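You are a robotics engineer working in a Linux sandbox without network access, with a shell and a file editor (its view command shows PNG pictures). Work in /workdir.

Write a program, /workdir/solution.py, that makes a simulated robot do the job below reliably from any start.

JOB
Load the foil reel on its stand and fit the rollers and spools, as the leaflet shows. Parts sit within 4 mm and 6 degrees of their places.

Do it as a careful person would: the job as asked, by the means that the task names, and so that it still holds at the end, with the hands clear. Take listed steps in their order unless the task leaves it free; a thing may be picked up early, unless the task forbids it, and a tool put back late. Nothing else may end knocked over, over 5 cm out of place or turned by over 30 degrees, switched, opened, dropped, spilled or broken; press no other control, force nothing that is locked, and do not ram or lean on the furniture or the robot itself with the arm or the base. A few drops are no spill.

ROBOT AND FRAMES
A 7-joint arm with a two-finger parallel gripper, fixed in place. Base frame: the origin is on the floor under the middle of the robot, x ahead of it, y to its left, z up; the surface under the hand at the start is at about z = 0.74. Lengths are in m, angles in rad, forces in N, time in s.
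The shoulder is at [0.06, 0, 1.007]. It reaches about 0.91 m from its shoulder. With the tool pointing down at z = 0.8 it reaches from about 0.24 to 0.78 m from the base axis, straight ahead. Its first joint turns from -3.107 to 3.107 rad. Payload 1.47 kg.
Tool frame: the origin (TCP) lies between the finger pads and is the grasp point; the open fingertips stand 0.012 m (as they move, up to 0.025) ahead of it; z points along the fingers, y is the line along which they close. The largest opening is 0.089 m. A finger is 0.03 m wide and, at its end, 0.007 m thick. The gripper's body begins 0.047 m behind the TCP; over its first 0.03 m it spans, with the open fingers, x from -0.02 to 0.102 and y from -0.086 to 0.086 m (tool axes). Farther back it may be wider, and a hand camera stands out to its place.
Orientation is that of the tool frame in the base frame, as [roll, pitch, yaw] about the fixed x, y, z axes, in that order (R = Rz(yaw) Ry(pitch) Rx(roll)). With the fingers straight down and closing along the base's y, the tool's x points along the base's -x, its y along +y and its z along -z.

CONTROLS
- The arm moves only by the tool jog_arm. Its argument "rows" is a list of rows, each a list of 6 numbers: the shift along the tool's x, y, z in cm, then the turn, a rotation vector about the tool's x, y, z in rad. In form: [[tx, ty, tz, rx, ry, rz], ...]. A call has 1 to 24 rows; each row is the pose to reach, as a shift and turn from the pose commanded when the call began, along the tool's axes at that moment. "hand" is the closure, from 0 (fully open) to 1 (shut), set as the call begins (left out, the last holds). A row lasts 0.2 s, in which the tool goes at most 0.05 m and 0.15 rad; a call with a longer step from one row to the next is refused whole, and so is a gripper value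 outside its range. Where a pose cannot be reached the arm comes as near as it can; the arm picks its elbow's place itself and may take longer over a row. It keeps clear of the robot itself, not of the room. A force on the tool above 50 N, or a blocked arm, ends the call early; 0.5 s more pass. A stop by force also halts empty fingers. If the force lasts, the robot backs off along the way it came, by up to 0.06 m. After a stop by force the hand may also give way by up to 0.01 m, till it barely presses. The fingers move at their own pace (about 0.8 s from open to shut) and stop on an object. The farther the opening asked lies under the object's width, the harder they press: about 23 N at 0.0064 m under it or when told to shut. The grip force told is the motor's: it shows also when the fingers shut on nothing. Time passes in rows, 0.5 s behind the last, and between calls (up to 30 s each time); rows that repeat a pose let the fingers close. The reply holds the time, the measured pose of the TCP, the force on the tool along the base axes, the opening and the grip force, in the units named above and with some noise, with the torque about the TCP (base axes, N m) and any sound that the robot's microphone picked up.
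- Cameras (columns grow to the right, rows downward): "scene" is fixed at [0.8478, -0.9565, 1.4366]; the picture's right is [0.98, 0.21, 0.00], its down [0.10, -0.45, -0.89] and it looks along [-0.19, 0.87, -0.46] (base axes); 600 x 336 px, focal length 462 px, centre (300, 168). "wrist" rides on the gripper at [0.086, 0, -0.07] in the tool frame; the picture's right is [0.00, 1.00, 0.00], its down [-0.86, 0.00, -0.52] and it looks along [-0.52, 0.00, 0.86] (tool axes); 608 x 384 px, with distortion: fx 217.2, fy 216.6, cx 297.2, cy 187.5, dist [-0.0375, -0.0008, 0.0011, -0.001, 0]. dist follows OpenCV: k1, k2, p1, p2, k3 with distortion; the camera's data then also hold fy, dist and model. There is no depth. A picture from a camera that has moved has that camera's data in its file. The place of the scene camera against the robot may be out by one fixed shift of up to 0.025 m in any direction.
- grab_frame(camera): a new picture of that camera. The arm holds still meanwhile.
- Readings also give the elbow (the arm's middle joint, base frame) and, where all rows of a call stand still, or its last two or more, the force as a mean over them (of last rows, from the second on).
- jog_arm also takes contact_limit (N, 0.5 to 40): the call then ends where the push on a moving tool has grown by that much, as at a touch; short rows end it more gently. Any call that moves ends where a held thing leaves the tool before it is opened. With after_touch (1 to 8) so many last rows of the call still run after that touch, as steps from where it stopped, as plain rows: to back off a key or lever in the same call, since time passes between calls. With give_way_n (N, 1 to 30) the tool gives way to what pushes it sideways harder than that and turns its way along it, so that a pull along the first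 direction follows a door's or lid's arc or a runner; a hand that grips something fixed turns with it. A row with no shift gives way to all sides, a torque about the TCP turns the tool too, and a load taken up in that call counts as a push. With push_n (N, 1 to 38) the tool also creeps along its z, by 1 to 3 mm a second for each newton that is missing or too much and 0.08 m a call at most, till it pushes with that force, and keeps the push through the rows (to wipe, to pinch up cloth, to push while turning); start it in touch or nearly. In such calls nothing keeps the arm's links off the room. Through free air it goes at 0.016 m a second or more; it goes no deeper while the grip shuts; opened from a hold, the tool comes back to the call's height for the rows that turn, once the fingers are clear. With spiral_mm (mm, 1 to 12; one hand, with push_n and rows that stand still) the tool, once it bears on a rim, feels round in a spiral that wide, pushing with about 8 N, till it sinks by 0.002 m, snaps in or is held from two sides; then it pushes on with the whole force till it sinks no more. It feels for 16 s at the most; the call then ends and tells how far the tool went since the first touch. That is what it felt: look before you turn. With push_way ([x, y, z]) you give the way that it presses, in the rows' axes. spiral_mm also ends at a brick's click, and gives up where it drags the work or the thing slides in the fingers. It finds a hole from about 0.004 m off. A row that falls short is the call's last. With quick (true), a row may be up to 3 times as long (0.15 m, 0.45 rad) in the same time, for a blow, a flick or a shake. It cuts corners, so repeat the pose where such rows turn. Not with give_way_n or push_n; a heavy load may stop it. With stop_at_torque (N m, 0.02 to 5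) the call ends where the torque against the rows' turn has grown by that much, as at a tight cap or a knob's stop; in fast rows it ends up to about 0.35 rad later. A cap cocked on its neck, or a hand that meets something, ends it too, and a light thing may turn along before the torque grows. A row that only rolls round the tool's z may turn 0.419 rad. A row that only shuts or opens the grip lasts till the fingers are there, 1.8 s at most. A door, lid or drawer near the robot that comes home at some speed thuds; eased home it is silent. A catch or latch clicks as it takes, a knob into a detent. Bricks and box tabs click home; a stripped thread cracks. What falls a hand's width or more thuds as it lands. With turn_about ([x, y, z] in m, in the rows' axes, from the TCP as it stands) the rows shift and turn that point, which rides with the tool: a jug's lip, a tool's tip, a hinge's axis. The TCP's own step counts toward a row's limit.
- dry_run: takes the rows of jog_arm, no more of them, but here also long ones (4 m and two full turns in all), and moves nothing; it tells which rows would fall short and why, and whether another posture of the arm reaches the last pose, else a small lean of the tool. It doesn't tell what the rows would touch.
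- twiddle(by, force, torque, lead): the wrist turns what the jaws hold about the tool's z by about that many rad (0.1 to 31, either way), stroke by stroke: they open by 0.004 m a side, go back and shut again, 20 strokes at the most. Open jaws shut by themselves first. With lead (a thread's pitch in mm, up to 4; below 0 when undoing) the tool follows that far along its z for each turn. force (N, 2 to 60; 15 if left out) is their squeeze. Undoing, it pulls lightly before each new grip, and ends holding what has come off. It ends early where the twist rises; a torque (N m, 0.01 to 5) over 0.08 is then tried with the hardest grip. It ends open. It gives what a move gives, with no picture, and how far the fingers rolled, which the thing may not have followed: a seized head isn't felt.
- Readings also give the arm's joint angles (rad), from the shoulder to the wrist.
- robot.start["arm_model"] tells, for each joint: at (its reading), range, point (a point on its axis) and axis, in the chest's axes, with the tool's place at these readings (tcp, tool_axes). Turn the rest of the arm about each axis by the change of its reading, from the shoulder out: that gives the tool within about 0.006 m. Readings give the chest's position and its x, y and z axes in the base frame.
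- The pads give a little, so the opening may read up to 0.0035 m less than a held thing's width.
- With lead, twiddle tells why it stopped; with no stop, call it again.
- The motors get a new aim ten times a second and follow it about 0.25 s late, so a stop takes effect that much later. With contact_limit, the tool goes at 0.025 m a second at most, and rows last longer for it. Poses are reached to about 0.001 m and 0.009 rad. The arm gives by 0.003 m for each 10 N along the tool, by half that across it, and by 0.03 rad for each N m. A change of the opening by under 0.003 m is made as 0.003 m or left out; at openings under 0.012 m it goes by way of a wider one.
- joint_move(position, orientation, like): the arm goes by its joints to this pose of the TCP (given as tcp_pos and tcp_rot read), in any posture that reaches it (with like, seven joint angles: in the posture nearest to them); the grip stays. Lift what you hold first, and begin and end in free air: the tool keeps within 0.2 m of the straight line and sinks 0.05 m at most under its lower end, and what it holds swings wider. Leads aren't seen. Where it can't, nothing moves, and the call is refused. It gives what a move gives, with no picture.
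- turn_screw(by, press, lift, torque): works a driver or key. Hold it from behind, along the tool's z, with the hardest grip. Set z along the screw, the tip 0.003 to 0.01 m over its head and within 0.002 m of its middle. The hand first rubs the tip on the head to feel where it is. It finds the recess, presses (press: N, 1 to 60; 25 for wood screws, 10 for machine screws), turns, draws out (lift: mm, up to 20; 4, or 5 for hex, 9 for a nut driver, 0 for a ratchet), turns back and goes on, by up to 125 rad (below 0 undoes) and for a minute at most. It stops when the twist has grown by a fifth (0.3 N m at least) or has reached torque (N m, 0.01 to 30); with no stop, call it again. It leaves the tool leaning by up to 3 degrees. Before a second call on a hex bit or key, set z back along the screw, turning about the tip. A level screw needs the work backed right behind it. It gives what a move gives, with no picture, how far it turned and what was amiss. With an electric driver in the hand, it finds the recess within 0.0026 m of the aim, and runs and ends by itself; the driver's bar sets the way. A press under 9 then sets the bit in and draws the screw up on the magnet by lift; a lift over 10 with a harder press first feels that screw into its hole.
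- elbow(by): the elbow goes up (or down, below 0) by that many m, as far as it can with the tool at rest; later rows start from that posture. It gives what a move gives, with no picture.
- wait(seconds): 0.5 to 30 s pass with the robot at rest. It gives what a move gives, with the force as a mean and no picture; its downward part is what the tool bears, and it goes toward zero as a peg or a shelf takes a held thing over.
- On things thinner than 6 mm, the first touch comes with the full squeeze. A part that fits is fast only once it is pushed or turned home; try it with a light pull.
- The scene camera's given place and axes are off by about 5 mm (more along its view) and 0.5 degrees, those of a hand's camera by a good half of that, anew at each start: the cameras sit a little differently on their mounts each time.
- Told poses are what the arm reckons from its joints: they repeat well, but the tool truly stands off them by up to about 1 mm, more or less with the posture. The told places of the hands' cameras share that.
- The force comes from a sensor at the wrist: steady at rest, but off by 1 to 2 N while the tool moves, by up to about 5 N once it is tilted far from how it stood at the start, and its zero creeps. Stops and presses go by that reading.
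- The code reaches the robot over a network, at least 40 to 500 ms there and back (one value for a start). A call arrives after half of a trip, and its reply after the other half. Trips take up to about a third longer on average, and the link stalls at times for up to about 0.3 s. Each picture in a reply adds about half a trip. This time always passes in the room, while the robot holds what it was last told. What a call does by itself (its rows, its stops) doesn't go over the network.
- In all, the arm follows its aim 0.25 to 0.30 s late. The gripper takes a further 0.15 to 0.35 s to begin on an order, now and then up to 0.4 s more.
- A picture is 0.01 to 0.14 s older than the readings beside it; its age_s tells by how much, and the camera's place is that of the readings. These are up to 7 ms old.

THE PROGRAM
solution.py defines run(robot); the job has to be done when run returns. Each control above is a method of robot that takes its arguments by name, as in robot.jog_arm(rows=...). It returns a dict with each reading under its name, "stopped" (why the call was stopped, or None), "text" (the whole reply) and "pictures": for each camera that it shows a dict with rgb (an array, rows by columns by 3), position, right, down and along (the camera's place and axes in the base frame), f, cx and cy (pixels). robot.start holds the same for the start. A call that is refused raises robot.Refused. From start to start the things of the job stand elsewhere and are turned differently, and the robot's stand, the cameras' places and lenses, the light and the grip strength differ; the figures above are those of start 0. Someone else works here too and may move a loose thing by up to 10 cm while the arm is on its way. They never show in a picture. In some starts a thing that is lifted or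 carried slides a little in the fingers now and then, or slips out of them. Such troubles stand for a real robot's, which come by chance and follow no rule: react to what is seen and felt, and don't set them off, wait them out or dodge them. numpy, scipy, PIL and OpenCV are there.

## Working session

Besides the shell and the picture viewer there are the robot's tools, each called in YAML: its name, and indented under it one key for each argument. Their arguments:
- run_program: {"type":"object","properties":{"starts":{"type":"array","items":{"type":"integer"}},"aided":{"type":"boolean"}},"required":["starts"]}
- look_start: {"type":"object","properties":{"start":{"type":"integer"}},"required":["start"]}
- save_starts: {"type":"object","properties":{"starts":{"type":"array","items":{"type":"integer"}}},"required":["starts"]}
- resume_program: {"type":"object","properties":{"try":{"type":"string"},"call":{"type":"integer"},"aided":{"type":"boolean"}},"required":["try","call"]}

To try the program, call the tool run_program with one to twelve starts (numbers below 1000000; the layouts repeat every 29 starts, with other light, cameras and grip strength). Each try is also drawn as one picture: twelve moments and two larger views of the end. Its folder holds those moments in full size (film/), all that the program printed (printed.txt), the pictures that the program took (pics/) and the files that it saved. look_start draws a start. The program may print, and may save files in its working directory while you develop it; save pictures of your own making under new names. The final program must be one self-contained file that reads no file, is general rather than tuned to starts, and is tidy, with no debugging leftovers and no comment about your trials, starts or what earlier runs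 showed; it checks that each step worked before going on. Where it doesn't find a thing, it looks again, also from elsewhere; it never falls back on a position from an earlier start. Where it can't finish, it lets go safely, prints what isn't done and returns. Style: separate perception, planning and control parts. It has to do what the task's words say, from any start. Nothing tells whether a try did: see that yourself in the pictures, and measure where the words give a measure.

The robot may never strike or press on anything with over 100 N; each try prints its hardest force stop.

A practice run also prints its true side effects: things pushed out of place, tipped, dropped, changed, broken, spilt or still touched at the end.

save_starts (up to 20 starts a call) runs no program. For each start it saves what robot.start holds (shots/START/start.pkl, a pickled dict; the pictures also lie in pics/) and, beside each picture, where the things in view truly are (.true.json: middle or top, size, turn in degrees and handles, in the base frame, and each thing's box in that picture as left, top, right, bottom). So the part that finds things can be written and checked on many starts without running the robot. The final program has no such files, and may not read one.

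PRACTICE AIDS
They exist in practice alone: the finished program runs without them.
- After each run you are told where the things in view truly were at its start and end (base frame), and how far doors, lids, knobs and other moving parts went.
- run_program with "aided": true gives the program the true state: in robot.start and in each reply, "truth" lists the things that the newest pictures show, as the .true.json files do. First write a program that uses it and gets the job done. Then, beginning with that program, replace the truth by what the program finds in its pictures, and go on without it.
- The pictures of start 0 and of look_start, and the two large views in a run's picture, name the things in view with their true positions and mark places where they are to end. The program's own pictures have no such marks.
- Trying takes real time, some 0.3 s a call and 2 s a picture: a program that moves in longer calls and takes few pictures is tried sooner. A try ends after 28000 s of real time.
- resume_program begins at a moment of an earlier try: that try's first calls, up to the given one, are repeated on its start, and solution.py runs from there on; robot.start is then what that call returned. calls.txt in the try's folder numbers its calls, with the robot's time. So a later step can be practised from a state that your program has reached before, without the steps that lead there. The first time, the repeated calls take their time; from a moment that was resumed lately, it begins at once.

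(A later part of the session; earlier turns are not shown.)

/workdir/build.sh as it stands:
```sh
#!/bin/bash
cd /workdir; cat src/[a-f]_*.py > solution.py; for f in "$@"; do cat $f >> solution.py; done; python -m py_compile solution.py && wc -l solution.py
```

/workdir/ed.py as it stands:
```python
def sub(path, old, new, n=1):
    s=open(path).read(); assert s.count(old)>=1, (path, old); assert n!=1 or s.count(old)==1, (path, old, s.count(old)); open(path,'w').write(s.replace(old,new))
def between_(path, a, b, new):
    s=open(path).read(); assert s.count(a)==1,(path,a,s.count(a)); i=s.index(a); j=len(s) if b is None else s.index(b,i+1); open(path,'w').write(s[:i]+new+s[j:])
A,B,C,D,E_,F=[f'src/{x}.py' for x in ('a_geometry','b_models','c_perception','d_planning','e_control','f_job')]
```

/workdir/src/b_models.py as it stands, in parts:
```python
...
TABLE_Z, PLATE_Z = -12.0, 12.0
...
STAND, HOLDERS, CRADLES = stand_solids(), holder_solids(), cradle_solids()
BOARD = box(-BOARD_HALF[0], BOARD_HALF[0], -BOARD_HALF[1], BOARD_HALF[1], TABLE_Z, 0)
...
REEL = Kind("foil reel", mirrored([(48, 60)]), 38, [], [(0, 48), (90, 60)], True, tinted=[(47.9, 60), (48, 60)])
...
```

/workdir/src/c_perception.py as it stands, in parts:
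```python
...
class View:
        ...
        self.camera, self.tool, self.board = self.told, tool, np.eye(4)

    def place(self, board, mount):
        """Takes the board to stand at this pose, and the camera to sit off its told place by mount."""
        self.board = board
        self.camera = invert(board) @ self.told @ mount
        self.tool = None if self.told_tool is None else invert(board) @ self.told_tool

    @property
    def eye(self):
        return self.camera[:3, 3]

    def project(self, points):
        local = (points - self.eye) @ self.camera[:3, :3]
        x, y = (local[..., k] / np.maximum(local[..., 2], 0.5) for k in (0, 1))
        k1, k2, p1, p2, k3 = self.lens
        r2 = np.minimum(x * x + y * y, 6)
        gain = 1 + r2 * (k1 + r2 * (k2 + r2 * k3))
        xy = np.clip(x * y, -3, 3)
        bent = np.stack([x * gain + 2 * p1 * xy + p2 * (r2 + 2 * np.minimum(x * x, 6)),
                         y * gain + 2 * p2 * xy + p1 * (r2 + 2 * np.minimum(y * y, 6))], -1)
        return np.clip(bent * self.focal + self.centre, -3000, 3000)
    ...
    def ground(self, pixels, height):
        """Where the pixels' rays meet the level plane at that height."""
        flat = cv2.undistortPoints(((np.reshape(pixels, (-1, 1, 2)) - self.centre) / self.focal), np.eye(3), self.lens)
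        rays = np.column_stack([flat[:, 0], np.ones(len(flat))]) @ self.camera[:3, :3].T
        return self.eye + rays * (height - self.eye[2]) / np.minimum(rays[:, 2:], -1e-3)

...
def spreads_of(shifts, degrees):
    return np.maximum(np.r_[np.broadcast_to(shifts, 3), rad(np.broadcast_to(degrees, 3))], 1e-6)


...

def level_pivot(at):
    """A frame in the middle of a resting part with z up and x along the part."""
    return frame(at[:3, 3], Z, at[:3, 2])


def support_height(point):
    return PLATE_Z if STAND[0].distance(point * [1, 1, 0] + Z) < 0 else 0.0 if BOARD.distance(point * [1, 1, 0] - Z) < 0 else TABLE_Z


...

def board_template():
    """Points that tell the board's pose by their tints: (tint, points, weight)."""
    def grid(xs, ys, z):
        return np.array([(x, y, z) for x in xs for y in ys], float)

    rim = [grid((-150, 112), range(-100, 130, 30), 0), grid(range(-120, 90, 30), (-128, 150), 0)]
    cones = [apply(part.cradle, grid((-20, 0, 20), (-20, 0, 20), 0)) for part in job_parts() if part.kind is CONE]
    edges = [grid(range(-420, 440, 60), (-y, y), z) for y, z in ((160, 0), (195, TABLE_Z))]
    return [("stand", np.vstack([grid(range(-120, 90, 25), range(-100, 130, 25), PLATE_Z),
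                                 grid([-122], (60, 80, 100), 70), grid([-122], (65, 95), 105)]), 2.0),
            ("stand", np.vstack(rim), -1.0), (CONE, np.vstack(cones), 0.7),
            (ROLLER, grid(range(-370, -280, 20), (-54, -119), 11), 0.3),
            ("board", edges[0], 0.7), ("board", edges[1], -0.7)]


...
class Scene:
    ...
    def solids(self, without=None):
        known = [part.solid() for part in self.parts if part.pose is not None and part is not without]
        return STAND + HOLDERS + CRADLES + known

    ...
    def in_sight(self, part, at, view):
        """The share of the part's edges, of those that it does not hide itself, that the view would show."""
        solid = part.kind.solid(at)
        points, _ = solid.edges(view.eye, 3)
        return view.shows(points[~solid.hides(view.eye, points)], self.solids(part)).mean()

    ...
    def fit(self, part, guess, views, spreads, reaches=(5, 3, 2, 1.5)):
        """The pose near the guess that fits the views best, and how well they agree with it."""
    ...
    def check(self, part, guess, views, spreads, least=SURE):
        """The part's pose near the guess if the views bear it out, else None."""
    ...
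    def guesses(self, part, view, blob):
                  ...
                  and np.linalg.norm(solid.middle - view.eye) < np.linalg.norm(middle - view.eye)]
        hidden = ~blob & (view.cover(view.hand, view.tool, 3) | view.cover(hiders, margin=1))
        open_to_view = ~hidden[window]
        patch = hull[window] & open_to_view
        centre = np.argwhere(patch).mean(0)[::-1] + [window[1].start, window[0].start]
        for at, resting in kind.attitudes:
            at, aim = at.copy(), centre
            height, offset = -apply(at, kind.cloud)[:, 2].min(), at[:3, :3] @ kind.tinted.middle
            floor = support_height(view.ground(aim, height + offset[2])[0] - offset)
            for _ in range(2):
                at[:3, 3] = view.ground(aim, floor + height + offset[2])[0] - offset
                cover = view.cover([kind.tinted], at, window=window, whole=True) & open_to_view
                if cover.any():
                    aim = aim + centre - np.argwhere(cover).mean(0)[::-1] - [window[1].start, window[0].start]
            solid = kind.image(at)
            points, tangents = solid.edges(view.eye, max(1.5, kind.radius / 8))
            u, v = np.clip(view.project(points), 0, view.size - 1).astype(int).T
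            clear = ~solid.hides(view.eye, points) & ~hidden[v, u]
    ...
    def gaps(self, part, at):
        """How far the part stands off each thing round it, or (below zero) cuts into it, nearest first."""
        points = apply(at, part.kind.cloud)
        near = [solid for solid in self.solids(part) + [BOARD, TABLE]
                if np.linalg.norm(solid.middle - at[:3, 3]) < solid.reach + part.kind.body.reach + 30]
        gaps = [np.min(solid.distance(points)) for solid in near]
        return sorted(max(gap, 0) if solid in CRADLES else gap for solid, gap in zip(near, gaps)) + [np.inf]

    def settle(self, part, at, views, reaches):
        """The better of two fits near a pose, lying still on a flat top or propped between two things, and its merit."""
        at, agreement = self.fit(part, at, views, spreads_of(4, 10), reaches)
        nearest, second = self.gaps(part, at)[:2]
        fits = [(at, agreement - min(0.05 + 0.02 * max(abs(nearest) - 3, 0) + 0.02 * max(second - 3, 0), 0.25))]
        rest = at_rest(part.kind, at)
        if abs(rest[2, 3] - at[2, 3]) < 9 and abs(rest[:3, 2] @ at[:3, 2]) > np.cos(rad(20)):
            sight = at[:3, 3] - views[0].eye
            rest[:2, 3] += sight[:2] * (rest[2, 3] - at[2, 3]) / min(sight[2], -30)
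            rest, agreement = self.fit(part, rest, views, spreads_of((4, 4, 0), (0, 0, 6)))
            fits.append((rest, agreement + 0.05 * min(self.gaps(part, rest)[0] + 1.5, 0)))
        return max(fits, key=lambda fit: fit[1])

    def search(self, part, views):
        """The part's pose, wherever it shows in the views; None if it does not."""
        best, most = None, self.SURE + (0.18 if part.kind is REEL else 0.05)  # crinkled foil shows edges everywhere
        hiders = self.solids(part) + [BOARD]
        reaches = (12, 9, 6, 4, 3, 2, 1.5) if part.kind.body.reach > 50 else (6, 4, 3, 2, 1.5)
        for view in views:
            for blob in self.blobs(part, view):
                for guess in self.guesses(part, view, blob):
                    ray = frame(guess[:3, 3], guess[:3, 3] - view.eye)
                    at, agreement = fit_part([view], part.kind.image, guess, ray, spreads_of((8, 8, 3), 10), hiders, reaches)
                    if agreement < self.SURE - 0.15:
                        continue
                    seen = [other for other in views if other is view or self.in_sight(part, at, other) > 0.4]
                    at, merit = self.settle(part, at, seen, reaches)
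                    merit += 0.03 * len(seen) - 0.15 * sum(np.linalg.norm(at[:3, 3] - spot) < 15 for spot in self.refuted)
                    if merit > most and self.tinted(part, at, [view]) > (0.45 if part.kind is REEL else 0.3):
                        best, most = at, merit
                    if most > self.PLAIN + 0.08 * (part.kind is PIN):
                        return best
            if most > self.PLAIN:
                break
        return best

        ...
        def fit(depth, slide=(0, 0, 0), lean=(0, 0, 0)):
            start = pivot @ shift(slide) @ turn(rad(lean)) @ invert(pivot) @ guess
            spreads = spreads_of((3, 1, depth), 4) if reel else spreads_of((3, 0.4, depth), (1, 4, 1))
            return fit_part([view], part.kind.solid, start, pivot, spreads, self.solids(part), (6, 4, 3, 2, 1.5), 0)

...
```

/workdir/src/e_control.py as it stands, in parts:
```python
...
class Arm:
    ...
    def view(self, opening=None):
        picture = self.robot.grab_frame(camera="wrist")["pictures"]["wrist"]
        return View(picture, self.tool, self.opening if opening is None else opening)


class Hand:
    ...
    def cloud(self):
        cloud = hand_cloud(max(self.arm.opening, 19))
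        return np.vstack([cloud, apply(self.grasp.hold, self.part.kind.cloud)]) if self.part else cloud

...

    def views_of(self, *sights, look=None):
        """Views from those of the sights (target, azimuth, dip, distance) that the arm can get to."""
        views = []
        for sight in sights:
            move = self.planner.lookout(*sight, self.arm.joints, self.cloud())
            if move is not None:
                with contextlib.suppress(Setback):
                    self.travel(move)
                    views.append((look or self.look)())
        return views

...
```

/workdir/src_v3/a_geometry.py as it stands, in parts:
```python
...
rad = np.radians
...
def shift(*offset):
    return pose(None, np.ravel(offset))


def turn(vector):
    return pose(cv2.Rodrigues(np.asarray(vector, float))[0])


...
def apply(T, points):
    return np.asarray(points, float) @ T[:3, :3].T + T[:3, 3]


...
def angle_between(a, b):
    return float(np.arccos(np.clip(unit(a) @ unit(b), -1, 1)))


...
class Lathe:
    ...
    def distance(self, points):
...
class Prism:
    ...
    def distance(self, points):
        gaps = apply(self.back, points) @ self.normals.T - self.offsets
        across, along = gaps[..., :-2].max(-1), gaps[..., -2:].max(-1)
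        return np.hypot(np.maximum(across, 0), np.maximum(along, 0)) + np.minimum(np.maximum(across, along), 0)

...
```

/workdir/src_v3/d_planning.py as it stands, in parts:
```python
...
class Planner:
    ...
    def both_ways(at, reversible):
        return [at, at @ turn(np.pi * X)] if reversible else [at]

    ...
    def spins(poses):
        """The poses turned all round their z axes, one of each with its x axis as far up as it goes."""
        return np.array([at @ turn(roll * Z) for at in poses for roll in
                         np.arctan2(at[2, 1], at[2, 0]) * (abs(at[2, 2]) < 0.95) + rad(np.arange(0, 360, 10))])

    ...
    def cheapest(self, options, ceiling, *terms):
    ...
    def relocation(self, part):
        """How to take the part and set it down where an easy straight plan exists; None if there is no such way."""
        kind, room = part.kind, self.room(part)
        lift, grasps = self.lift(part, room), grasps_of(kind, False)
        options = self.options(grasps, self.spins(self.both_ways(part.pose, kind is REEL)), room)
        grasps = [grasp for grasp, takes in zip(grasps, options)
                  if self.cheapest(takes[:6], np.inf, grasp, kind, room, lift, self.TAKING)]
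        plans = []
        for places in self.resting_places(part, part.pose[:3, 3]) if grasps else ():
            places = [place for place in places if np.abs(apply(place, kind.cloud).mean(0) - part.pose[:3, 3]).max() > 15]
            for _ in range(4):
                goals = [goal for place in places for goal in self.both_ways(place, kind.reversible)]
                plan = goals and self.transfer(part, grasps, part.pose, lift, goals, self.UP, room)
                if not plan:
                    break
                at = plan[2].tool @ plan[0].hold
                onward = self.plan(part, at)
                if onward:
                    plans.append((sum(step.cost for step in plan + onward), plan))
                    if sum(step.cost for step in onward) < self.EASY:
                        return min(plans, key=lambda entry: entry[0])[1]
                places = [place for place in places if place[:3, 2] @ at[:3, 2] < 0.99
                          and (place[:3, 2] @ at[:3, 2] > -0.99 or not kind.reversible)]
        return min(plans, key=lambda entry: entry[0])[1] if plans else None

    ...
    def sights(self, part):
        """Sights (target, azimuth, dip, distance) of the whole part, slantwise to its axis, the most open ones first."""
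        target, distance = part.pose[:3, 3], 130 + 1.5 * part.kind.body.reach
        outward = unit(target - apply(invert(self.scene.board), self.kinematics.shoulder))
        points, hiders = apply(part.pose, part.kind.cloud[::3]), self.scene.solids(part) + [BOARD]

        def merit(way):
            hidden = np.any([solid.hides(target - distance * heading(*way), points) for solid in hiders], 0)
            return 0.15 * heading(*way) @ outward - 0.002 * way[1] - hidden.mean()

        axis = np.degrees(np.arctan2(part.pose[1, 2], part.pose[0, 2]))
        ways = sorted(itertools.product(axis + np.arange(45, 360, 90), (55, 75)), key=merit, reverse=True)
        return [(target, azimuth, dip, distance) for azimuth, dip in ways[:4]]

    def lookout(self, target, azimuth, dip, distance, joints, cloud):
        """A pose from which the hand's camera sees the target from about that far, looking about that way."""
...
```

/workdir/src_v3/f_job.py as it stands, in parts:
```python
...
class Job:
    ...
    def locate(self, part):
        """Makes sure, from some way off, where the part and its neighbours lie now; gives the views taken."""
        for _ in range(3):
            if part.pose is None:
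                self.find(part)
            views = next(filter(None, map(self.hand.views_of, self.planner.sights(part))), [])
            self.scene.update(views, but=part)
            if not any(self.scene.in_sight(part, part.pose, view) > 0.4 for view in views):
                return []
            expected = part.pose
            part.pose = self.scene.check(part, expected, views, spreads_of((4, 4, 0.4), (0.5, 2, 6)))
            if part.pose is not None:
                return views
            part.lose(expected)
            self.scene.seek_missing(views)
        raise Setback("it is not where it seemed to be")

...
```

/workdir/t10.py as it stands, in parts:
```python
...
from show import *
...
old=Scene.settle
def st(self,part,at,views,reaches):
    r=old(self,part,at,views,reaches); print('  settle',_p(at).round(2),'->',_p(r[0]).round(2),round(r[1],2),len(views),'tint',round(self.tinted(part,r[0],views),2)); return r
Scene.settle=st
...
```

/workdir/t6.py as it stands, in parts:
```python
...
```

```bash
cd /workdir && export OMP_NUM_THREADS=1 OPENBLAS_NUM_THREADS=1 && python - <<'E'
from ed import *
between_(C,"def support_height(point)","def board_template",'''def support_height(kind, at):
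    """The height of the flat top under the lowest points of a part."""
    points = apply(at, kind.cloud)
    foot = points[points[:, 2] < points[:, 2].min() + 0.7].mean(0) * [1, 1, 0]
    return PLATE_Z if STAND[0].distance(foot + Z) < 0 else 0.0 if BOARD.distance(foot - Z) < 0 else TABLE_Z


def at_rest(kind, at):
    """The nearest pose in which a part would lie still on the flat top under it."""
    axis = at[:3, 2] * (-1 if kind.reversible and at[2, 2] < 0 else 1)
    tilt, height = min(kind.rests, key=lambda rest: abs(rad(rest[0]) - angle_between(axis, Z)))
    rest = shift(*at[:2, 3], height) @ turn(np.arctan2(axis[1], axis[0]) * Z) @ turn(rad(tilt) * Y)
    return shift(support_height(kind, rest) * Z) @ rest


''')
sub(C,"            floor = support_height(view.ground(aim, height + offset[2])[0] - offset)\n",
      "            floor = support_height(kind, shift(view.ground(aim, height + offset[2])[0] - offset) @ at)\n")
sub(C,"            fits.append((rest, agreement + 0.05 * min(self.gaps(part, rest)[0] + 1.5, 0)))",
      "            fits.append((rest, agreement - 0.05 * max(abs(self.gaps(part, rest)[0]) - 1.5, 0)))")
sub(C,"    def settle(self, part, at, views, reaches):","    def settle(self, part, at, views):")
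sub(C,"at, agreement = self.fit(part, at, views, spreads_of(4, 10), reaches)\n        nearest","at, agreement = self.fit(part, at, views, spreads_of(4, 10), wide_reaches(part.kind))\n        nearest")
sub(C,"at, merit = self.settle(part, at, seen, reaches)","at, merit = self.settle(part, at, seen)")
sub(C,"        hiders = self.solids(part) + [BOARD]\n        reaches = (12, 9, 6, 4, 3, 2, 1.5) if part.kind.body.reach > 50 else (6, 4, 3, 2, 1.5)\n",
      "        hiders, reaches = self.solids(part) + [BOARD], wide_reaches(part.kind)\n")
sub(C,"def level_pivot(at):",'''def wide_reaches(kind):
    """How many pixels off to seek edges, round by round, from a rough guess."""
    return (12, 9, 6, 4, 3, 2, 1.5) if kind.body.reach > 50 else (6, 4, 3, 2, 1.5)


def level_pivot(at):''')
sub(C,'''    def search(self, part, views):''','''    def measure(self, part, views):
        """The part's pose near where it is thought to be, if the views bear it out; it takes two to tell its height."""
        views = [view for view in views if self.in_sight(part, part.pose, view) > 0.3]
        at = self.settle(part, part.pose, views)[0] if len(views) > 1 and not part.engaged else part.pose
        return self.check(part, at, views, spreads_of((4, 4, 0.3), (0.5, 1, 6)))

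    def search(self, part, views):''')
sub(B,'''    @property
    def engaged(self):''','''    @property
    def cradled(self):
        return self.cradle is not None and np.linalg.norm((self.pose - self.cradle)[:3, 3]) < 5

    @property
    def engaged(self):''')
sub(D,'''        ways = sorted(itertools.product(axis + np.arange(45, 360, 90), (55, 75)), key=merit, reverse=True)
        return [(target, azimuth, dip, distance) for azimuth, dip in ways[:4]]''','''        ways = [max((azimuth, 55), (azimuth, 75), key=merit) for azimuth in axis + np.arange(45, 360, 90)]
        return [(target, azimuth, dip, distance) for azimuth, dip in sorted(ways, key=merit, reverse=True)]''')
sub(F,'''            views = next(filter(None, map(self.hand.views_of, self.planner.sights(part))), [])
''','''            views = self.hand.views_of(*self.planner.sights(part), enough=1 if part.cradled else 2)
''')
sub(F,"part.pose = self.scene.check(part, expected, views, spreads_of((4, 4, 0.4), (0.5, 2, 6)))","part.pose = self.scene.measure(part, views)")
sub(E_,"    def views_of(self, *sights, look=None):","    def views_of(self, *sights, look=None, enough=np.inf):")
sub(E_,'''            move = self.planner.lookout(*sight, self.arm.joints, self.cloud())
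            if move is not None:''','''            move = len(views) < enough and self.planner.lookout(*sight, self.arm.joints, self.cloud())
            if move:''')
E
sed -i 's/def st(self,part,at,views,reaches)/def st(self,part,at,views)/; s/old(self,part,at,views,reaches)/old(self,part,at,views)/' t10.py
python t9.py 'runs/019_*'; for v in 33 34 "35 36" "37 38" 39 40 "33 39"; do python t10.py runs/019_start97 5 5 $v | tail -1; done
```

```text
019_start111 | [ 0.1  0.8 -0. ] 1° 7s | [ 0.9 -0.3  0.9] 1° 2s | [ 0.3  0.3 -0. ] 0° 13s
019_start114 | [-1.2  1.2  0. ] 162° 1s | [ 0.4 -0.7  0. ] 0° 3s | [0.5 0.  0. ] 0° 4s
019_start115 | [ 0.6  1.  -1.1] 6° 2s | [0.6 0.3 0. ] 0° 1s | [ 1.1  0.6 -0. ] 0° 1s
019_start97 | [ 2.4 -0.5 -7.2] 9° 6s | [ 0.6 -0.2  0. ] 0° 1s | [ 0.6 -0.3  0. ] 0° 1s
[441.17  -0.08   2.83  -0.58   0.75   0.31] 1.8452551364898682
[444.9   -9.6    7.92  -0.58   0.62   0.54] 1.5162813663482666
[440.04  -0.39   3.58  -0.58   0.77   0.26] 2.9471540451049805
[441.86  -1.56  -3.92  -0.59   0.79   0.15] 1.6498222351074219
[444.8    2.04  -3.34  -0.49   0.86   0.12] 1.72446870803833
[440.28  -0.21   2.85  -0.57   0.79   0.23] 1.823453664779663
[441.08   0.01   3.02  -0.58   0.75   0.32] 5.8353869915008545
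```

```bash
cd /workdir && export OMP_NUM_THREADS=1 OPENBLAS_NUM_THREADS=1 && python - <<'E'
from ed import *
sub(C,"min(0.05 + 0.02 * max(abs(nearest) - 3, 0) + 0.02 * max(second - 3, 0), 0.25)","min(0.05 + 0.03 * max(abs(nearest) - 2, 0) + 0.02 * max(second - 3, 0), 0.25)")
sub(D,'''        options = self.options(grasps, self.spins(self.both_ways(part.pose, kind is REEL)), room)
        grasps = [grasp for grasp, takes in zip(grasps, options)
                  if self.cheapest(takes[:6], np.inf, grasp, kind, room, lift, self.TAKING)]
''','''        options = zip(grasps, self.options(grasps, self.spins(self.both_ways(part.pose, kind is REEL)), room))
        options = sorted(((grasp, takes) for grasp, takes in options if takes), key=lambda pair: pair[0].cost + pair[1][0][0])
        usable = (grasp for grasp, takes in options if self.cheapest(takes[:6], np.inf, grasp, kind, room, lift, self.TAKING))
        grasps = sorted(itertools.islice(usable, 90), key=lambda grasp: grasp.cost)
''')
E
python t6.py 10:5 28:5 4:8 24:8 6:5 12:5 2>&1 | cut -c1-250
```

```text
10:5 plan 1.5s NONE
10:5 relocation 8.5s G1.9 w4.4 [-28.0, 0.0, 22.0][1.0, 0.0, 0.0] | z[0.03, 0.47, -0.88] x[-0.6, 0.7, 0.3] q[1.17, 0.88, 0.45, 0.75, -1.71] c0.8 g11 | z[-0.0, 0.0, -1.0] x[-1.0, 0.0, 0.0] q[0.73, 1.53, 0.0, 0.88, -1.91] c0.0 g13
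28:5 plan 1.8s G2.5 w18.0 [-9.0, 0.0, 33.0][-0.9, 0.0, 0.5] | z[0.35, 0.28, -0.9] x[-0.6, 0.8, 0.0] q[1.36, 0.55, -0.16, 0.78, -1.21] c2.3 g22 | z[-0.81, 0.3, -0.5] x[-0.5, 0.2, 0.9] q[0.91, 1.19, 1.01, 1.49, -2.13] c1.6 g27
28:5 relocation 2.2s G2.5 w18.0 [9.0, 0.0, 33.0][0.9, 0.0, 0.5] | z[0.35, 0.28, -0.9] x[0.6, -0.8, -0.0] q[1.37, 0.54, -0.16, 0.79, 1.93] c2.3 g22 | z[0.5, -0.0, -0.87] x[0.9, 0.0, 0.5] q[0.69, 1.68, -0.75, 0.79, 1.87] c0.4 g27
4:8 plan 1.0s G2.7 w25.8 [-7.0, 0.0, 22.0][-1.0, 0.0, 0.3] | z[0.26, 0.03, -0.97] x[-1.0, -0.1, -0.3] q[1.27, 0.66, -0.15, 0.98, -2.56] c0.6 g42 | z[-0.74, 0.62, -0.26] x[-0.2, 0.2, 1.0] q[0.46, 2.46, 1.29, 1.36, -2.93] c1.4 g35
4:8 relocation 11.0s G2.0 w30.0 [-8.0, 0.0, 21.0][0.0, 1.0, 0.0] | z[-0.09, 0.86, -0.5] x[-0.1, 0.5, 0.9] q[1.51, 0.46, 1.14, 1.2, -1.83] c1.2 g46 | z[-0.12, 0.12, -0.98] x[-0.7, 0.7, 0.2] q[0.82, 1.38, 0.21, 0.96, -1.7] c0.1 g39
24:8 plan 0.6s NONE
24:8 relocation 2.3s G3.5 w38.3 [-8.0, 0.0, 20.0][0.6, 0.6, 0.6] | z[0.53, 0.46, -0.71] x[0.5, 0.5, 0.7] q[1.45, 0.62, -0.04, 0.28, 0.05] c1.3 g45 | z[-0.41, 0.58, -0.71] x[-0.4, 0.6, 0.7] q[0.83, 1.5, 1.02, 0.96, -2.08] c0.4 g47
6:5 plan 1.1s NONE
6:5 relocation 1.2s NONE
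12:5 plan 0.7s NONE
12:5 relocation 1.2s NONE
```

```bash
cd /workdir && sed -i 's/^_wrap(Scene, "search".*/&\n_wrap(Scene, "settle", lambda s, r, t, part, at, v: len(v) > 1 and _M[0] and note("settle", at=_p(r[0]), merit=r[1]))\n_M = [False]; _ms = Scene.measure\ndef _measure(s, *a):\n    _M[0] = True; r = _ms(s, *a); _M[0] = False; return r\nScene.measure = _measure/' dev.py && ./build.sh dev.py
```

```text
2261 solution.py
```

run_program:
  starts: [126,138,122,128,125,129]

```text
start 126: the program ran to its end; ended at 846 s after 314 calls; force stops 0; side effects: none; picture: runs/020_start126/film.png
truly, at the start (base frame, m): cork brake disc middle [0.341, 0.434, 0.782], turned 45.0 degrees; core cone middle [0.442, 0.576, 0.806], turned 101.0 degrees; core cone middle [0.732, 0.067, 0.806], turned 169.0 degrees; narrow foil reel middle [0.348, 0.666, 0.812], turned 45.0 degrees; brass collar middle [0.654, 0.124, 0.771], turned 45.0 degrees; lock pin middle [0.854, 0.063, 0.757], turned -2.0 degrees; guide roller middle [0.273, 0.57, 0.763], turned -135.0 degrees; edge spool middle [0.63, 0.155, 0.767], turned 115.0 degrees; guide roller middle [0.227, 0.524, 0.763], turned -135.0 degrees; edge spool middle [0.737, 0.269, 0.767], turned -104.0 degrees
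truly, at the end (base frame, m): cork brake disc middle [0.522, 0.51, 0.846], turned 45.0 degrees; core cone middle [0.551, 0.481, 0.847], turned 45.0 degrees; core cone middle [0.606, 0.427, 0.847], turned -135.0 degrees; narrow foil reel middle [0.578, 0.454, 0.845], turned -135.0 degrees; brass collar middle [0.637, 0.395, 0.847], turned 45.0 degrees; lock pin middle [0.866, 0.063, 0.753], turned 35.0 degrees; guide roller middle [0.273, 0.57, 0.763], turned -135.0 degrees; edge spool middle [0.63, 0.155, 0.767], turned 115.0 degrees; guide roller middle [0.227, 0.524, 0.763], turned -135.0 degrees; edge spool middle [0.737, 0.269, 0.767], turned -104.0 degrees; reel stand middle [0.537, 0.396, 0.816], turned -45.0 degrees; reel parts board middle [0.544, 0.375, 0.759], turned -45.0 degrees; reel stand leaflet middle [0.926, 0.484, 0.873], turned -29.0 degrees
lock pin: the fingers did not close on it.
lock pin: no grasp reaches it.
lock pin: no grasp reaches it.
lock pin: no grasp reaches it.
lock pin: no grasp reaches it.
lock pin: no grasp reaches it.
lock pin: no grasp reaches it.
lock pin: no grasp reaches it.
lock pin: no grasp reaches it.
lock pin: no grasp reaches it.
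Stopped: the lock pin could not be fitted.
Not done: lock pin, guide roller, guide roller, edge spool, edge spool.

start 138: the program ran to its end; ended at 1132 s after 434 calls; force stops 0; side effects: reel paper is still touched; picture: runs/020_start138/film.png
truly, at the start (base frame, m): cork brake disc middle [0.27, 0.364, 0.782], turned 45.0 degrees; core cone middle [0.371, 0.506, 0.806], turned 99.0 degrees; core cone middle [0.661, -0.004, 0.806], turned 171.0 degrees; narrow foil reel middle [0.278, 0.596, 0.812], turned 45.0 degrees; brass collar middle [0.583, 0.053, 0.771], turned 45.0 degrees; lock pin middle [0.687, 0.105, 0.761], turned -63.0 degrees; guide roller middle [0.202, 0.499, 0.763], turned -135.0 degrees; edge spool middle [0.706, 0.267, 0.767], turned -32.0 degrees; guide roller middle [0.156, 0.453, 0.763], turned -135.0 degrees; edge spool middle [0.727, -0.055, 0.767], turned -74.0 degrees; reel stand middle [0.467, 0.325, 0.816], turned -45.0 degrees; reel parts board middle [0.474, 0.304, 0.759], turned -45.0 degrees
truly, at the end (base frame, m): cork brake disc middle [0.45, 0.441, 0.846], turned -135.0 degrees; core cone middle [0.48, 0.411, 0.847], turned 45.0 degrees; core cone middle [0.659, -0.004, 0.806], turned -139.0 degrees; narrow foil reel middle [0.51, 0.375, 0.848], turned -139.0 degrees; brass collar middle [0.582, 0.054, 0.771], turned 45.0 degrees; lock pin middle [0.715, 0.099, 0.759], turned 170.0 degrees; guide roller middle [0.201, 0.5, 0.763], turned -135.0 degrees; edge spool middle [0.704, 0.269, 0.767], turned -32.0 degrees; guide roller middle [0.155, 0.454, 0.763], turned -135.0 degrees; edge spool middle [0.726, -0.054, 0.767], turned -74.0 degrees; reel stand middle [0.465, 0.327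, 0.816], turned -45.0 degrees; reel parts board middle [0.472, 0.305, 0.759], turned -45.0 degrees; reel stand leaflet middle [0.84, 0.419, 0.873], turned -51.0 degrees
core cone: it does not show in the hand as it should.
core cone: it slipped out of the fingers.
core cone: it slipped out of the fingers.
DEV ABORT

start 122: the program ran to its end; ended at 1296 s after 585 calls; force stops 0; side effects: none; picture: runs/020_start122/film.png
truly, at the start (base frame, m): cork brake disc middle [0.306, 0.328, 0.782], turned 45.0 degrees; core cone middle [0.406, 0.47, 0.806], turned 101.0 degrees; core cone middle [0.697, -0.039, 0.806], turned 169.0 degrees; narrow foil reel middle [0.313, 0.56, 0.812], turned 45.0 degrees; brass collar middle [0.619, 0.018, 0.771], turned 45.0 degrees; lock pin middle [0.9, 0.009, 0.747], turned 130.0 degrees; guide roller middle [0.237, 0.464, 0.763], turned -135.0 degrees; edge spool middle [0.747, 0.075, 0.767], turned -35.0 degrees; guide roller middle [0.191, 0.418, 0.763], turned -135.0 degrees; edge spool middle [0.876, 0.114, 0.767], turned 155.0 degrees; reel stand middle [0.502, 0.29, 0.816], turned -45.0 degrees; reel parts board middle [0.509, 0.269, 0.759], turned -45.0 degrees
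truly, at the end (base frame, m): cork brake disc middle [0.487, 0.404, 0.847], turned 45.0 degrees; core cone middle [0.516, 0.375, 0.846], turned -140.0 degrees; core cone middle [0.57, 0.321, 0.846], turned -135.0 degrees; narrow foil reel middle [0.543, 0.348, 0.845], turned -135.0 degrees; brass collar middle [0.602, 0.289, 0.847], turned 45.0 degrees; lock pin middle [0.611, 0.28, 0.857], turned 17.0 degrees; guide roller middle [0.48, 0.284, 0.792], turned 45.0 degrees; edge spool middle [0.378, 0.265, 0.779], turned 75.0 degrees; guide roller middle [0.448, 0.252, 0.792], turned -135.0 degrees; edge spool middle [0.461, 0.183, 0.779], turned -95.0 degrees; reel stand middle [0.502, 0.29, 0.816], turned -45.0 degrees; reel parts board middle [0.509, 0.269, 0.759], turned -45.0 degrees; reel stand leaflet middle [0.845, 0.392, 0.873], turned -47.0 degrees
foil reel: it slipped out of the fingers.
lock pin: no grasp reaches it.
lock pin: no grasp reaches it.
lock pin: no grasp reaches it.
lock pin: no grasp reaches it.
guide roller: it slipped out of the fingers.
edge spool: it slipped out of the fingers.
All parts are in their places.

start 128: the program ran to its end; ended at 686 s after 295 calls; force stops 0; side effects: none; picture: runs/020_start128/film.png
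truly, at the start (base frame, m): cork brake disc middle [0.341, 0.364, 0.782], turned 45.0 degrees; core cone middle [0.442, 0.506, 0.806], turned 101.0 degrees; core cone middle [0.732, -0.004, 0.806], turned 169.0 degrees; narrow foil reel middle [0.348, 0.596, 0.812], turned 45.0 degrees; brass collar middle [0.654, 0.053, 0.771], turned 45.0 degrees; lock pin middle [0.931, 0.049, 0.749], turned 130.0 degrees; guide roller middle [0.273, 0.499, 0.763], turned -135.0 degrees; edge spool middle [0.713, 0.215, 0.767], turned 50.0 degrees; guide roller middle [0.227, 0.453, 0.763], turned -135.0 degrees; edge spool middle [0.776, 0.283, 0.767], turned -134.0 degrees; reel parts board middle [0.544, 0.304, 0.759], turned -45.0 degrees; reel stand middle [0.537, 0.325, 0.816], turned -45.0 degrees
truly, at the end (base frame, m): cork brake disc middle [0.522, 0.439, 0.847], turned 45.0 degrees; core cone middle [0.551, 0.411, 0.847], turned 44.0 degrees; core cone middle [0.606, 0.356, 0.847], turned -135.0 degrees; narrow foil reel middle [0.578, 0.383, 0.845], turned 45.0 degrees; brass collar middle [0.637, 0.325, 0.847], turned 45.0 degrees; lock pin middle [0.931, 0.049, 0.749], turned 130.0 degrees; guide roller middle [0.273, 0.499, 0.763], turned -135.0 degrees; edge spool middle [0.713, 0.215, 0.767], turned 51.0 degrees; guide roller middle [0.227, 0.453, 0.763], turned -135.0 degrees; reel stand middle [0.537, 0.325, 0.816], turned -45.0 degrees; reel parts board middle [0.544, 0.304, 0.759], turned -45.0 degrees; reel stand leaflet middle [0.893, 0.358, 0.873], turned -43.0 degrees
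lock pin: no grasp reaches it.
lock pin: no grasp reaches it.
lock pin: no grasp reaches it.
lock pin: no grasp reaches it.
lock pin: no grasp reaches it.
lock pin: no grasp reaches it.
lock pin: no grasp reaches it.
lock pin: no grasp reaches it.
lock pin: no grasp reaches it.
lock pin: no grasp reaches it.
Stopped: the lock pin could not be fitted.
Not done: lock pin, guide roller, guide roller, edge spool, edge spool.

start 125: the program ran to its end; ended at 915 s after 406 calls; force stops 0; side effects: none; picture: runs/020_start125/film.png
truly, at the start (base frame, m): cork brake disc middle [0.27, 0.293, 0.782], turned 45.0 degrees; core cone middle [0.371, 0.435, 0.806], turned 101.0 degrees; core cone middle [0.661, -0.075, 0.806], turned 169.0 degrees; narrow foil reel middle [0.278, 0.525, 0.812], turned 45.0 degrees; brass collar middle [0.583, -0.018, 0.771], turned 45.0 degrees; lock pin middle [0.827, -0.082, 0.747], turned -37.0 degrees; guide roller middle [0.202, 0.428, 0.763], turned -135.0 degrees; edge spool middle [0.678, 0.152, 0.767], turned 26.0 degrees; guide roller middle [0.156, 0.382, 0.763], turned -135.0 degrees; edge spool middle [0.629, 0.127, 0.767], turned 24.0 degrees; reel stand middle [0.467, 0.255, 0.816], turned -45.0 degrees
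truly, at the end (base frame, m): cork brake disc middle [0.452, 0.369, 0.847], turned 45.0 degrees; core cone middle [0.48, 0.34, 0.846], turned -63.0 degrees; core cone middle [0.535, 0.286, 0.846], turned -80.0 degrees; narrow foil reel middle [0.508, 0.313, 0.846], turned -135.0 degrees; brass collar middle [0.566, 0.254, 0.847], turned 45.0 degrees; lock pin middle [0.576, 0.245, 0.857], turned -48.0 degrees; guide roller middle [0.444, 0.249, 0.792], turned 45.0 degrees; edge spool middle [0.426, 0.147, 0.779], turned -40.0 degrees; guide roller middle [0.413, 0.217, 0.792], turned -135.0 degrees; edge spool middle [0.343, 0.23, 0.779], turned 77.0 degrees; reel stand middle [0.467, 0.255, 0.816], turned -45.0 degrees; reel parts board middle [0.474, 0.233, 0.759], turned -45.0 degrees; reel stand leaflet middle [0.857, 0.31, 0.873], turned -43.0 degrees
All parts are in their places.

start 129: the program ran to its end; ended at 1367 s after 628 calls; force stops 0; side effects: none; picture: runs/020_start129/film.png
truly, at the start (base frame, m): cork brake disc middle [0.306, 0.328, 0.782], turned 45.0 degrees; core cone middle [0.406, 0.47, 0.806], turned 101.0 degrees; core cone middle [0.697, -0.039, 0.806], turned 169.0 degrees; narrow foil reel middle [0.313, 0.56, 0.812], turned 45.0 degrees; brass collar middle [0.619, 0.018, 0.771], turned 45.0 degrees; lock pin middle [0.601, 0.085, 0.761], turned -71.0 degrees; guide roller middle [0.237, 0.464, 0.763], turned -135.0 degrees; edge spool middle [0.886, 0.002, 0.752], turned -134.0 degrees; guide roller middle [0.191, 0.418, 0.763], turned -135.0 degrees; edge spool middle [0.687, 0.141, 0.767], turned 122.0 degrees
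truly, at the end (base frame, m): cork brake disc middle [0.487, 0.404, 0.846], turned 45.0 degrees; core cone middle [0.516, 0.375, 0.846], turned -11.0 degrees; core cone middle [0.57, 0.321, 0.846], turned 18.0 degrees; narrow foil reel middle [0.543, 0.348, 0.845], turned -86.0 degrees; brass collar middle [0.602, 0.289, 0.847], turned 45.0 degrees; lock pin middle [0.611, 0.28, 0.857], turned 103.0 degrees; guide roller middle [0.48, 0.284, 0.792], turned 45.0 degrees; edge spool middle [0.378, 0.265, 0.779], turned 53.0 degrees; guide roller middle [0.448, 0.253, 0.792], turned -135.0 degrees; edge spool middle [0.461, 0.183, 0.779], turned 156.0 degrees; reel stand middle [0.502, 0.29, 0.816], turned -45.0 degrees; reel parts board middle [0.509, 0.269, 0.759], turned -45.0 degrees; reel stand leaflet middle [0.896, 0.316, 0.873], turned -39.0 degrees
lock pin: it slipped out of the fingers.
lock pin: it slipped out of the fingers.
lock pin: it slipped out of the fingers.
edge spool: it slipped out of the fingers.
DEV ABORT
```

```bash
cd /workdir && tail -32 runs/020_start129/log.txt | cut -c1-170; echo ------; grep -v "register\|trace" runs/020_start138/log.txt | awk '/: foil reel/{f=1} f' | cut -c1-200 | head -150
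```

```text
  view 86 t=1355
    register d=[-0.02 -0.16 -0.23 -0.03 -0.04 -0.  ]
    check edge spool at=[ 26.67 -95.33  26.4   -0.01   0.     1.  ] d=[-0.13  0.65 -0.03] agree=0.78
    confirm errors=[-0.6   0.55  0.49] seated=True
  view 87 t=1359
    register d=[-0.12 -0.09 -0.04 -0.01 -0.02  0.04]
    swing [ 0.68 -0.13  0.    2.33 -0.29  0.66 -1.98] [ 0.57 -0.13  0.11  2.33 -0.27  0.66 -1.99] [ 0.47  0.65  0.14  0.09 -0.02 -0.19]
  view 88 t=1364
    register d=[-0.22  0.17 -0.24 -0.1   0.01 -0.06]
  view 89 t=1366
    register d=[-0.12 -0.08 -0.41  0.   -0.05  0.04]
    check cork brake disc at=[-110.97   79.59   95.      1.      0.      0.  ] d=[-1.4  -0.63  0.22] agree=0.71
    check core cone at=[-70.18  80.48  94.14   1.     0.     0.  ] d=[ 0.46  0.25 -0.52] agree=0.88
    check foil reel at=None d=None agree=0.58
    check core cone at=[ 6.96 79.75 95.42 -1.   -0.    0.  ] d=[-0.02 -0.46  0.44] agree=0.56
    check brass collar at=[50.82 81.17 94.12  1.    0.   -0.  ] d=[-0.06  0.77 -0.3 ] agree=0.71
    check lock pin at=[ 63.78  80.39 105.28  -0.01  -0.01  -1.  ] d=[ 0.98 -0.28  0.68] agree=0.7
    check guide roller at=[-30.93  -9.76  39.89   1.     0.01  -0.01] d=[0.48 0.01 0.14] agree=0.73
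    check guide roller at=[-32.37 -54.41  39.36   1.     0.    -0.  ] d=[ 0.24  0.02 -0.65] agree=0.74
    check edge spool at=[-90.   -94.92  26.65   0.     0.    -1.  ] d=[ 0.4   0.27 -0.2 ] agree=0.81
    check edge spool at=[ 27.11 -95.27  26.33  -0.01  -0.01   1.  ] d=[ 0.44  0.07 -0.08] agree=0.78
    final cork brake disc errors=[0.33 0.71 0.18]
    final core cone errors=[0.62 0.88 0.17]
    final foil reel errors=None
    final core cone errors=[0.76 0.7  0.28]
    final brass collar errors=[0.12 1.24 0.1 ]
    final lock pin errors=[0.28 0.72 0.76]
    final guide roller errors=[0.29 0.58 0.52]
    final guide roller errors=[-0.24  1.    0.21]
    final edge spool errors=[-0.35  0.13  0.28]
    final edge spool errors=[-0.67  0.27  0.66]
DEV ABORT
------
-- call 191 t=553: foil reel
  view 32 t=561
    check guide roller at=[-329.93  -53.89   10.56    1.      0.      0.  ] d=[0.26 0.42 0.13] agree=0.65
    check guide roller at=[-329.72 -118.82   10.86    1.     -0.     -0.01] d=[0.58 0.52 0.43] agree=0.63
    check foil reel at=[-345.24   67.42   60.2     1.      0.      0.  ] d=[-0.18 -0.09 -0.18] agree=0.67
== foil reel 0.5s G0.2 [ 28.03 -57.62  37.88  -0.68   0.27  -0.68] take z[-0.68  0.73  0.06] x[-0.68 -0.67  0.31] c1.2 leave z[-0.68  0.73 -0.06] x[-0.68 -0.6   0.42] c2.8
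    opening 42.1 -> 42.0 F=0.2
  view 33 t=580
    check foil reel at=[-344.86   66.87   58.97    1.     -0.      0.  ] d=[ 0.38 -0.55 -1.23] agree=0.62
    check foil reel at=[-345.12   67.13   58.6     1.     -0.      0.  ] d=[-0.26  0.27 -0.37] agree=0.57
    opening 0.0 -> 24.4 F=23.1
    gripped opening=24.4 force=[2.6 0.  2.4] q=[0.84 0.61 0.06 2.23 2.48 1.38 2.03]
  view 34 t=616
    fit_held loose=0.75
    held d=[ 0.55 -0.21 -0.47 -0.32 -1.04 -0.09] agree=0.25 t=0.37
  view 35 t=619
    fit_held loose=0.78
    held d=[-0.18  0.12 -0.33 -0.15 -0.03  0.14] agree=0.28 t=0.36
  view 36 t=628
    fit_held loose=0.81
    held d=[ 0.1   0.08  0.22  0.15  0.04 -0.13] agree=0.31 t=0.43
    insert left=43.36 free=True push=[-0.07 -0.07 -0.2 ] beside=[ 0.   -0.68 -0.74]
    insert left=30.42 free=True push=[ 0.35 -0.35 -2.2 ] beside=[ 0.    0.28 -0.03]
    insert left=16.84 free=True push=[ 0.35 -0.78 -1.2 ] beside=[ 0.    0.33 -0.21]
    insert left=6.66 free=True push=[-0.   -0.71 -1.3 ] beside=[ 0.    0.22 -0.6 ]
    insert left=-0.13 free=True push=[ 0.28 -0.99 -1.3 ] beside=[ 0.    0.52 -0.6 ]
    opening 32.1 -> 32.0 F=0.5
  view 37 t=660
    check foil reel at=None d=None agree=0.29
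  view 38 t=669
    check foil reel at=None d=None agree=0.36
  view 39 t=677
    check foil reel at=None d=None agree=0.39
    confirm errors=None seated=False
-- call 240 t=677: foil reel
  view 40 t=680
  view 41 t=684
    search foil reel at=None t=6.86
  view 42 t=695
  view 43 t=699
    search foil reel at=None t=4.87
  view 44 t=712
  view 45 t=715
    check guide roller at=[-330.85  -54.05   10.61    1.     -0.      0.  ] d=[-0.65  0.26  0.17] agree=0.71
    check guide roller at=[-331.24 -119.28   10.5     1.      0.01    0.02] d=[-0.94  0.06  0.07] agree=0.68
    search foil reel at=None t=2.94
  view 46 t=726
  view 47 t=730
    check core cone at=[350.63 -87.61  53.19  -1.     0.01  -0.  ] d=[ 0.25 -2.42 -0.71] agree=0.7
    check brass collar at=[255.18 -99.84  18.8    1.     0.     0.01] d=[ 0.22 -0.18  0.  ] agree=0.6
    check lock pin at=[316.63  25.55   6.15  -0.75   0.65  -0.13] d=[-1.74  1.01 -0.85] agree=0.5
  view 48 t=736
  view 49 t=743
    check foil reel at=[-26.24  79.59  91.75   1.    -0.01  -0.1 ] d=[-1.95 -0.41 -0.38] agree=0.62
== foil reel 0.4s G1.1 [32.37 57.28 35.3  -0.74 -0.25 -0.62] take z[-0.67  0.49 -0.55] x[-0.72 -0.61  0.34] c12.2 leave z[-0.62 -0.29 -0.73] x[-0.74 -0.08  0.67] c6.5
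    opening 32.8 -> 32.0 F=0.0
  view 50 t=764
    check foil reel at=[-26.26  79.58  91.41   1.    -0.01  -0.1 ] d=[-0.02 -0.   -0.34] agree=0.63
    check foil reel at=[-26.25  79.58  91.37   1.    -0.01  -0.1 ] d=[ 0.01 -0.   -0.04] agree=0.63
    opening 0.0 -> 24.4 F=22.9
    gripped opening=24.4 force=[ 1.7 -1.9  1.3] q=[0.15 0.58 0.17 1.95 1.23 0.96 2.75]
    insert left=3.68 free=True push=[ 3.4  -0.43  0.59] beside=[ 0.   -0.35  0.2 ]
    insert left=3.4 free=True push=[ 6.29 -0.92  0.58] beside=[ 0.   -0.78  0.2 ]
    insert left=3.32 free=True push=[ 8.91 -2.13  0.27] beside=[ 0.   -0.28  0.  ]
    insert left=2.9 free=True push=[12.09 -2.2   0.06] beside=[ 0.   -0.57  0.3 ]
    insert left=2.9 free=True push=[ 9.41 -2.77  3.66] beside=[ 0.   0.  -0.1]
    insert left=2.41 free=True push=[12.46 -3.27  3.95] beside=[ 0.   -0.92  0.3 ]
    insert left=2.26 free=True push=[14.64 -1.35  1.45] beside=[ 0.   -1.34  0.5 ]
    insert left=2.12 free=True push=[15.7  -0.43  1.35] beside=[ 0.   -1.34  0.6 ]
    opening 29.8 -> 29.6 F=0.0
  view 51 t=802
    check foil reel at=None d=None agree=0.38
  view 52 t=816
    check foil reel at=None d=None agree=0.38
  view 53 t=824
    check foil reel at=None d=None agree=0.3
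    confirm errors=None seated=False
-- call 299 t=824: foil reel
  view 54 t=827
  view 55 t=831
    search foil reel at=None t=7.22
  view 56 t=842
  view 57 t=845
    search foil reel at=None t=3.86
  view 58 t=856
  view 59 t=859
    check guide roller at=[-330.85  -54.25   10.36    1.      0.      0.01] d=[-0.65  0.06 -0.07] agree=0.7
    check guide roller at=[-331.22 -119.34   10.61    1.      0.01    0.02] d=[-0.92  0.    0.18] agree=0.66
    search foil reel at=None t=0.96
  view 60 t=870
  view 61 t=875
    check core cone at=[350.5  -87.49  53.42  -1.     0.01  -0.  ] d=[ 0.13 -2.3  -0.48] agree=0.69
    check brass collar at=[255.04 -99.94  18.83   1.    -0.     0.01] d=[ 0.07 -0.28  0.03] agree=0.6
    check lock pin at=[318.16  26.43   5.55  -0.67   0.72  -0.18] d=[-0.21  1.89 -1.45] agree=0.51
  view 62 t=880
  view 63 t=887
    check foil reel at=[-23.39  78.94  91.54   0.99  -0.03  -0.1 ] d=[-1.6  -0.15 -0.67] agree=0.59
== foil reel 0.4s G1.1 [32.37 57.28 35.3  -0.74 -0.25 -0.62] take z[-0.67  0.5  -0.55] x[-0.73 -0.6   0.34] c11.8 leave z[-0.62 -0.29 -0.73] x[-0.74 -0.08  0.67] c6.5
    opening 36.8 -> 36.8 F=0.0
  view 64 t=908
    check foil reel at=[-23.53  78.96  90.98   0.99  -0.03  -0.1 ] d=[-0.14  0.03 -0.56] agree=0.64
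    check foil reel at=[-23.53  79.01  90.95   0.99  -0.03  -0.1 ] d=[-0.    0.05 -0.04] agree=0.64
    opening 0.0 -> 24.4 F=22.8
    gripped opening=24.4 force=[ 0.5 -0.2 -0.3] q=[0.13 0.57 0.19 1.97 1.24 0.94 2.75]
    insert left=6.09 free=True push=[ 5.8  -1.   -0.02] beside=[ 0.   -0.42  0.  ]
    insert left=5.88 free=True push=[11.81 -1.21 -0.03] beside=[ 0.  -1.2  0.2]
    insert left=4.04 free=True push=[15.34 -3.2   0.15] beside=[ 0.   -0.07  0.41]
    insert left=3.83 free=True push=[13.86 -3.41  2.36] beside=[0.   0.71 0.21]
    insert left=3.55 free=True push=[16.76 -3.48  2.05] beside=[0.   0.43 0.41]
    insert left=3.12 free=True push=[14.   -1.15  0.46] beside=[ 0.   -0.14  0.71]
    insert left=2.7 free=True push=[16.83 -1.15 -0.04] beside=[ 0.   -0.42  0.71]
    insert left=2.42 free=True push=[18.81 -0.72 -0.15] beside=[ 0.   -0.56  0.81]
    insert left=2.27 free=True push=[20.86 -1.22 -0.05] beside=[ 0.   -0.56  0.91]
    insert left=2.35 free=True push=[17.97 -2.15  3.35] beside=[0.   0.5  0.61]
    insert left=2.2 free=True push=[19.8  -3.7   3.24] beside=[ 0.   -0.07  0.81]
    insert left=1.99 free=True push=[22.   -2.08  2.64] beside=[ 0.   -0.56  1.21]
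    opening 29.8 -> 30.0 F=0.0
    STOP stopped in row 7: the force on the tool changed by as much as was aske [2.8, 1.5, -0.2]
    STOP stopped in row 5: the force on the tool changed by as much as was aske [5.1, 0.6, 0.7]
  view 65 t=968
    check foil reel at=None d=None agree=0.32
  view 66 t=981
    check foil reel at=None d=None agree=0.35
  view 67 t=989
    check foil reel at=None d=None agree=0.36
    confirm errors=None seated=False
-- call 370 t=989: foil reel
  view 68 t=992
  view 69 t=996
    check edge spool at=[191.04 138.18  14.98  -0.     0.01   1.  ] d=[ 0.91  0.14 -0.02] agree=0.7
    search foil reel at=None t=5.11
  view 70 t=1005
  view 71 t=1008
    search foil reel at=None t=1.96
  view 72 t=1016
  view 73 t=1020
    check guide roller at=[-330.78  -54.17   10.11    1.      0.      0.01] d=[-0.59  0.15 -0.32] agree=0.68
    check guide roller at=[-331.37 -119.16   11.01    1.      0.01    0.02] d=[-1.07  0.18  0.58] agree=0.68
    search foil reel at=None t=1.18
  view 74 t=1029
  view 75 t=1034
    check core cone at=[349.86 -87.77  53.64  -1.     0.01  -0.01] d=[-0.51 -2.58 -0.26] agree=0.68
    check brass collar at=[254.46 -99.91  19.16   1.     0.     0.01] d=[-0.5  -0.24  0.37] agree=0.61
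    check lock pin at=[317.26  25.13   7.01  -0.76   0.63  -0.17] d=[-1.11  0.59  0.01] agree=0.47
  view 76 t=1040
  view 77 t=1048
    check foil reel at=[-22.43  78.98  91.62   0.99  -0.03  -0.1 ] d=[-0.97  0.03 -0.54] agree=0.64
== foil reel 0.3s G1.1 [32.37 57.28 35.3  -0.74 -0.25 -0.62] take z[-0.66  0.51 -0.55] x[-0.73 -0.59  0.33] c11.6 leave z[-0.62 -0.29 -0.73] x[-0.74 -0.08  0.67] c6.5
    opening 36.8 -> 36.8 F=0.0
  view 78 t=1070
```

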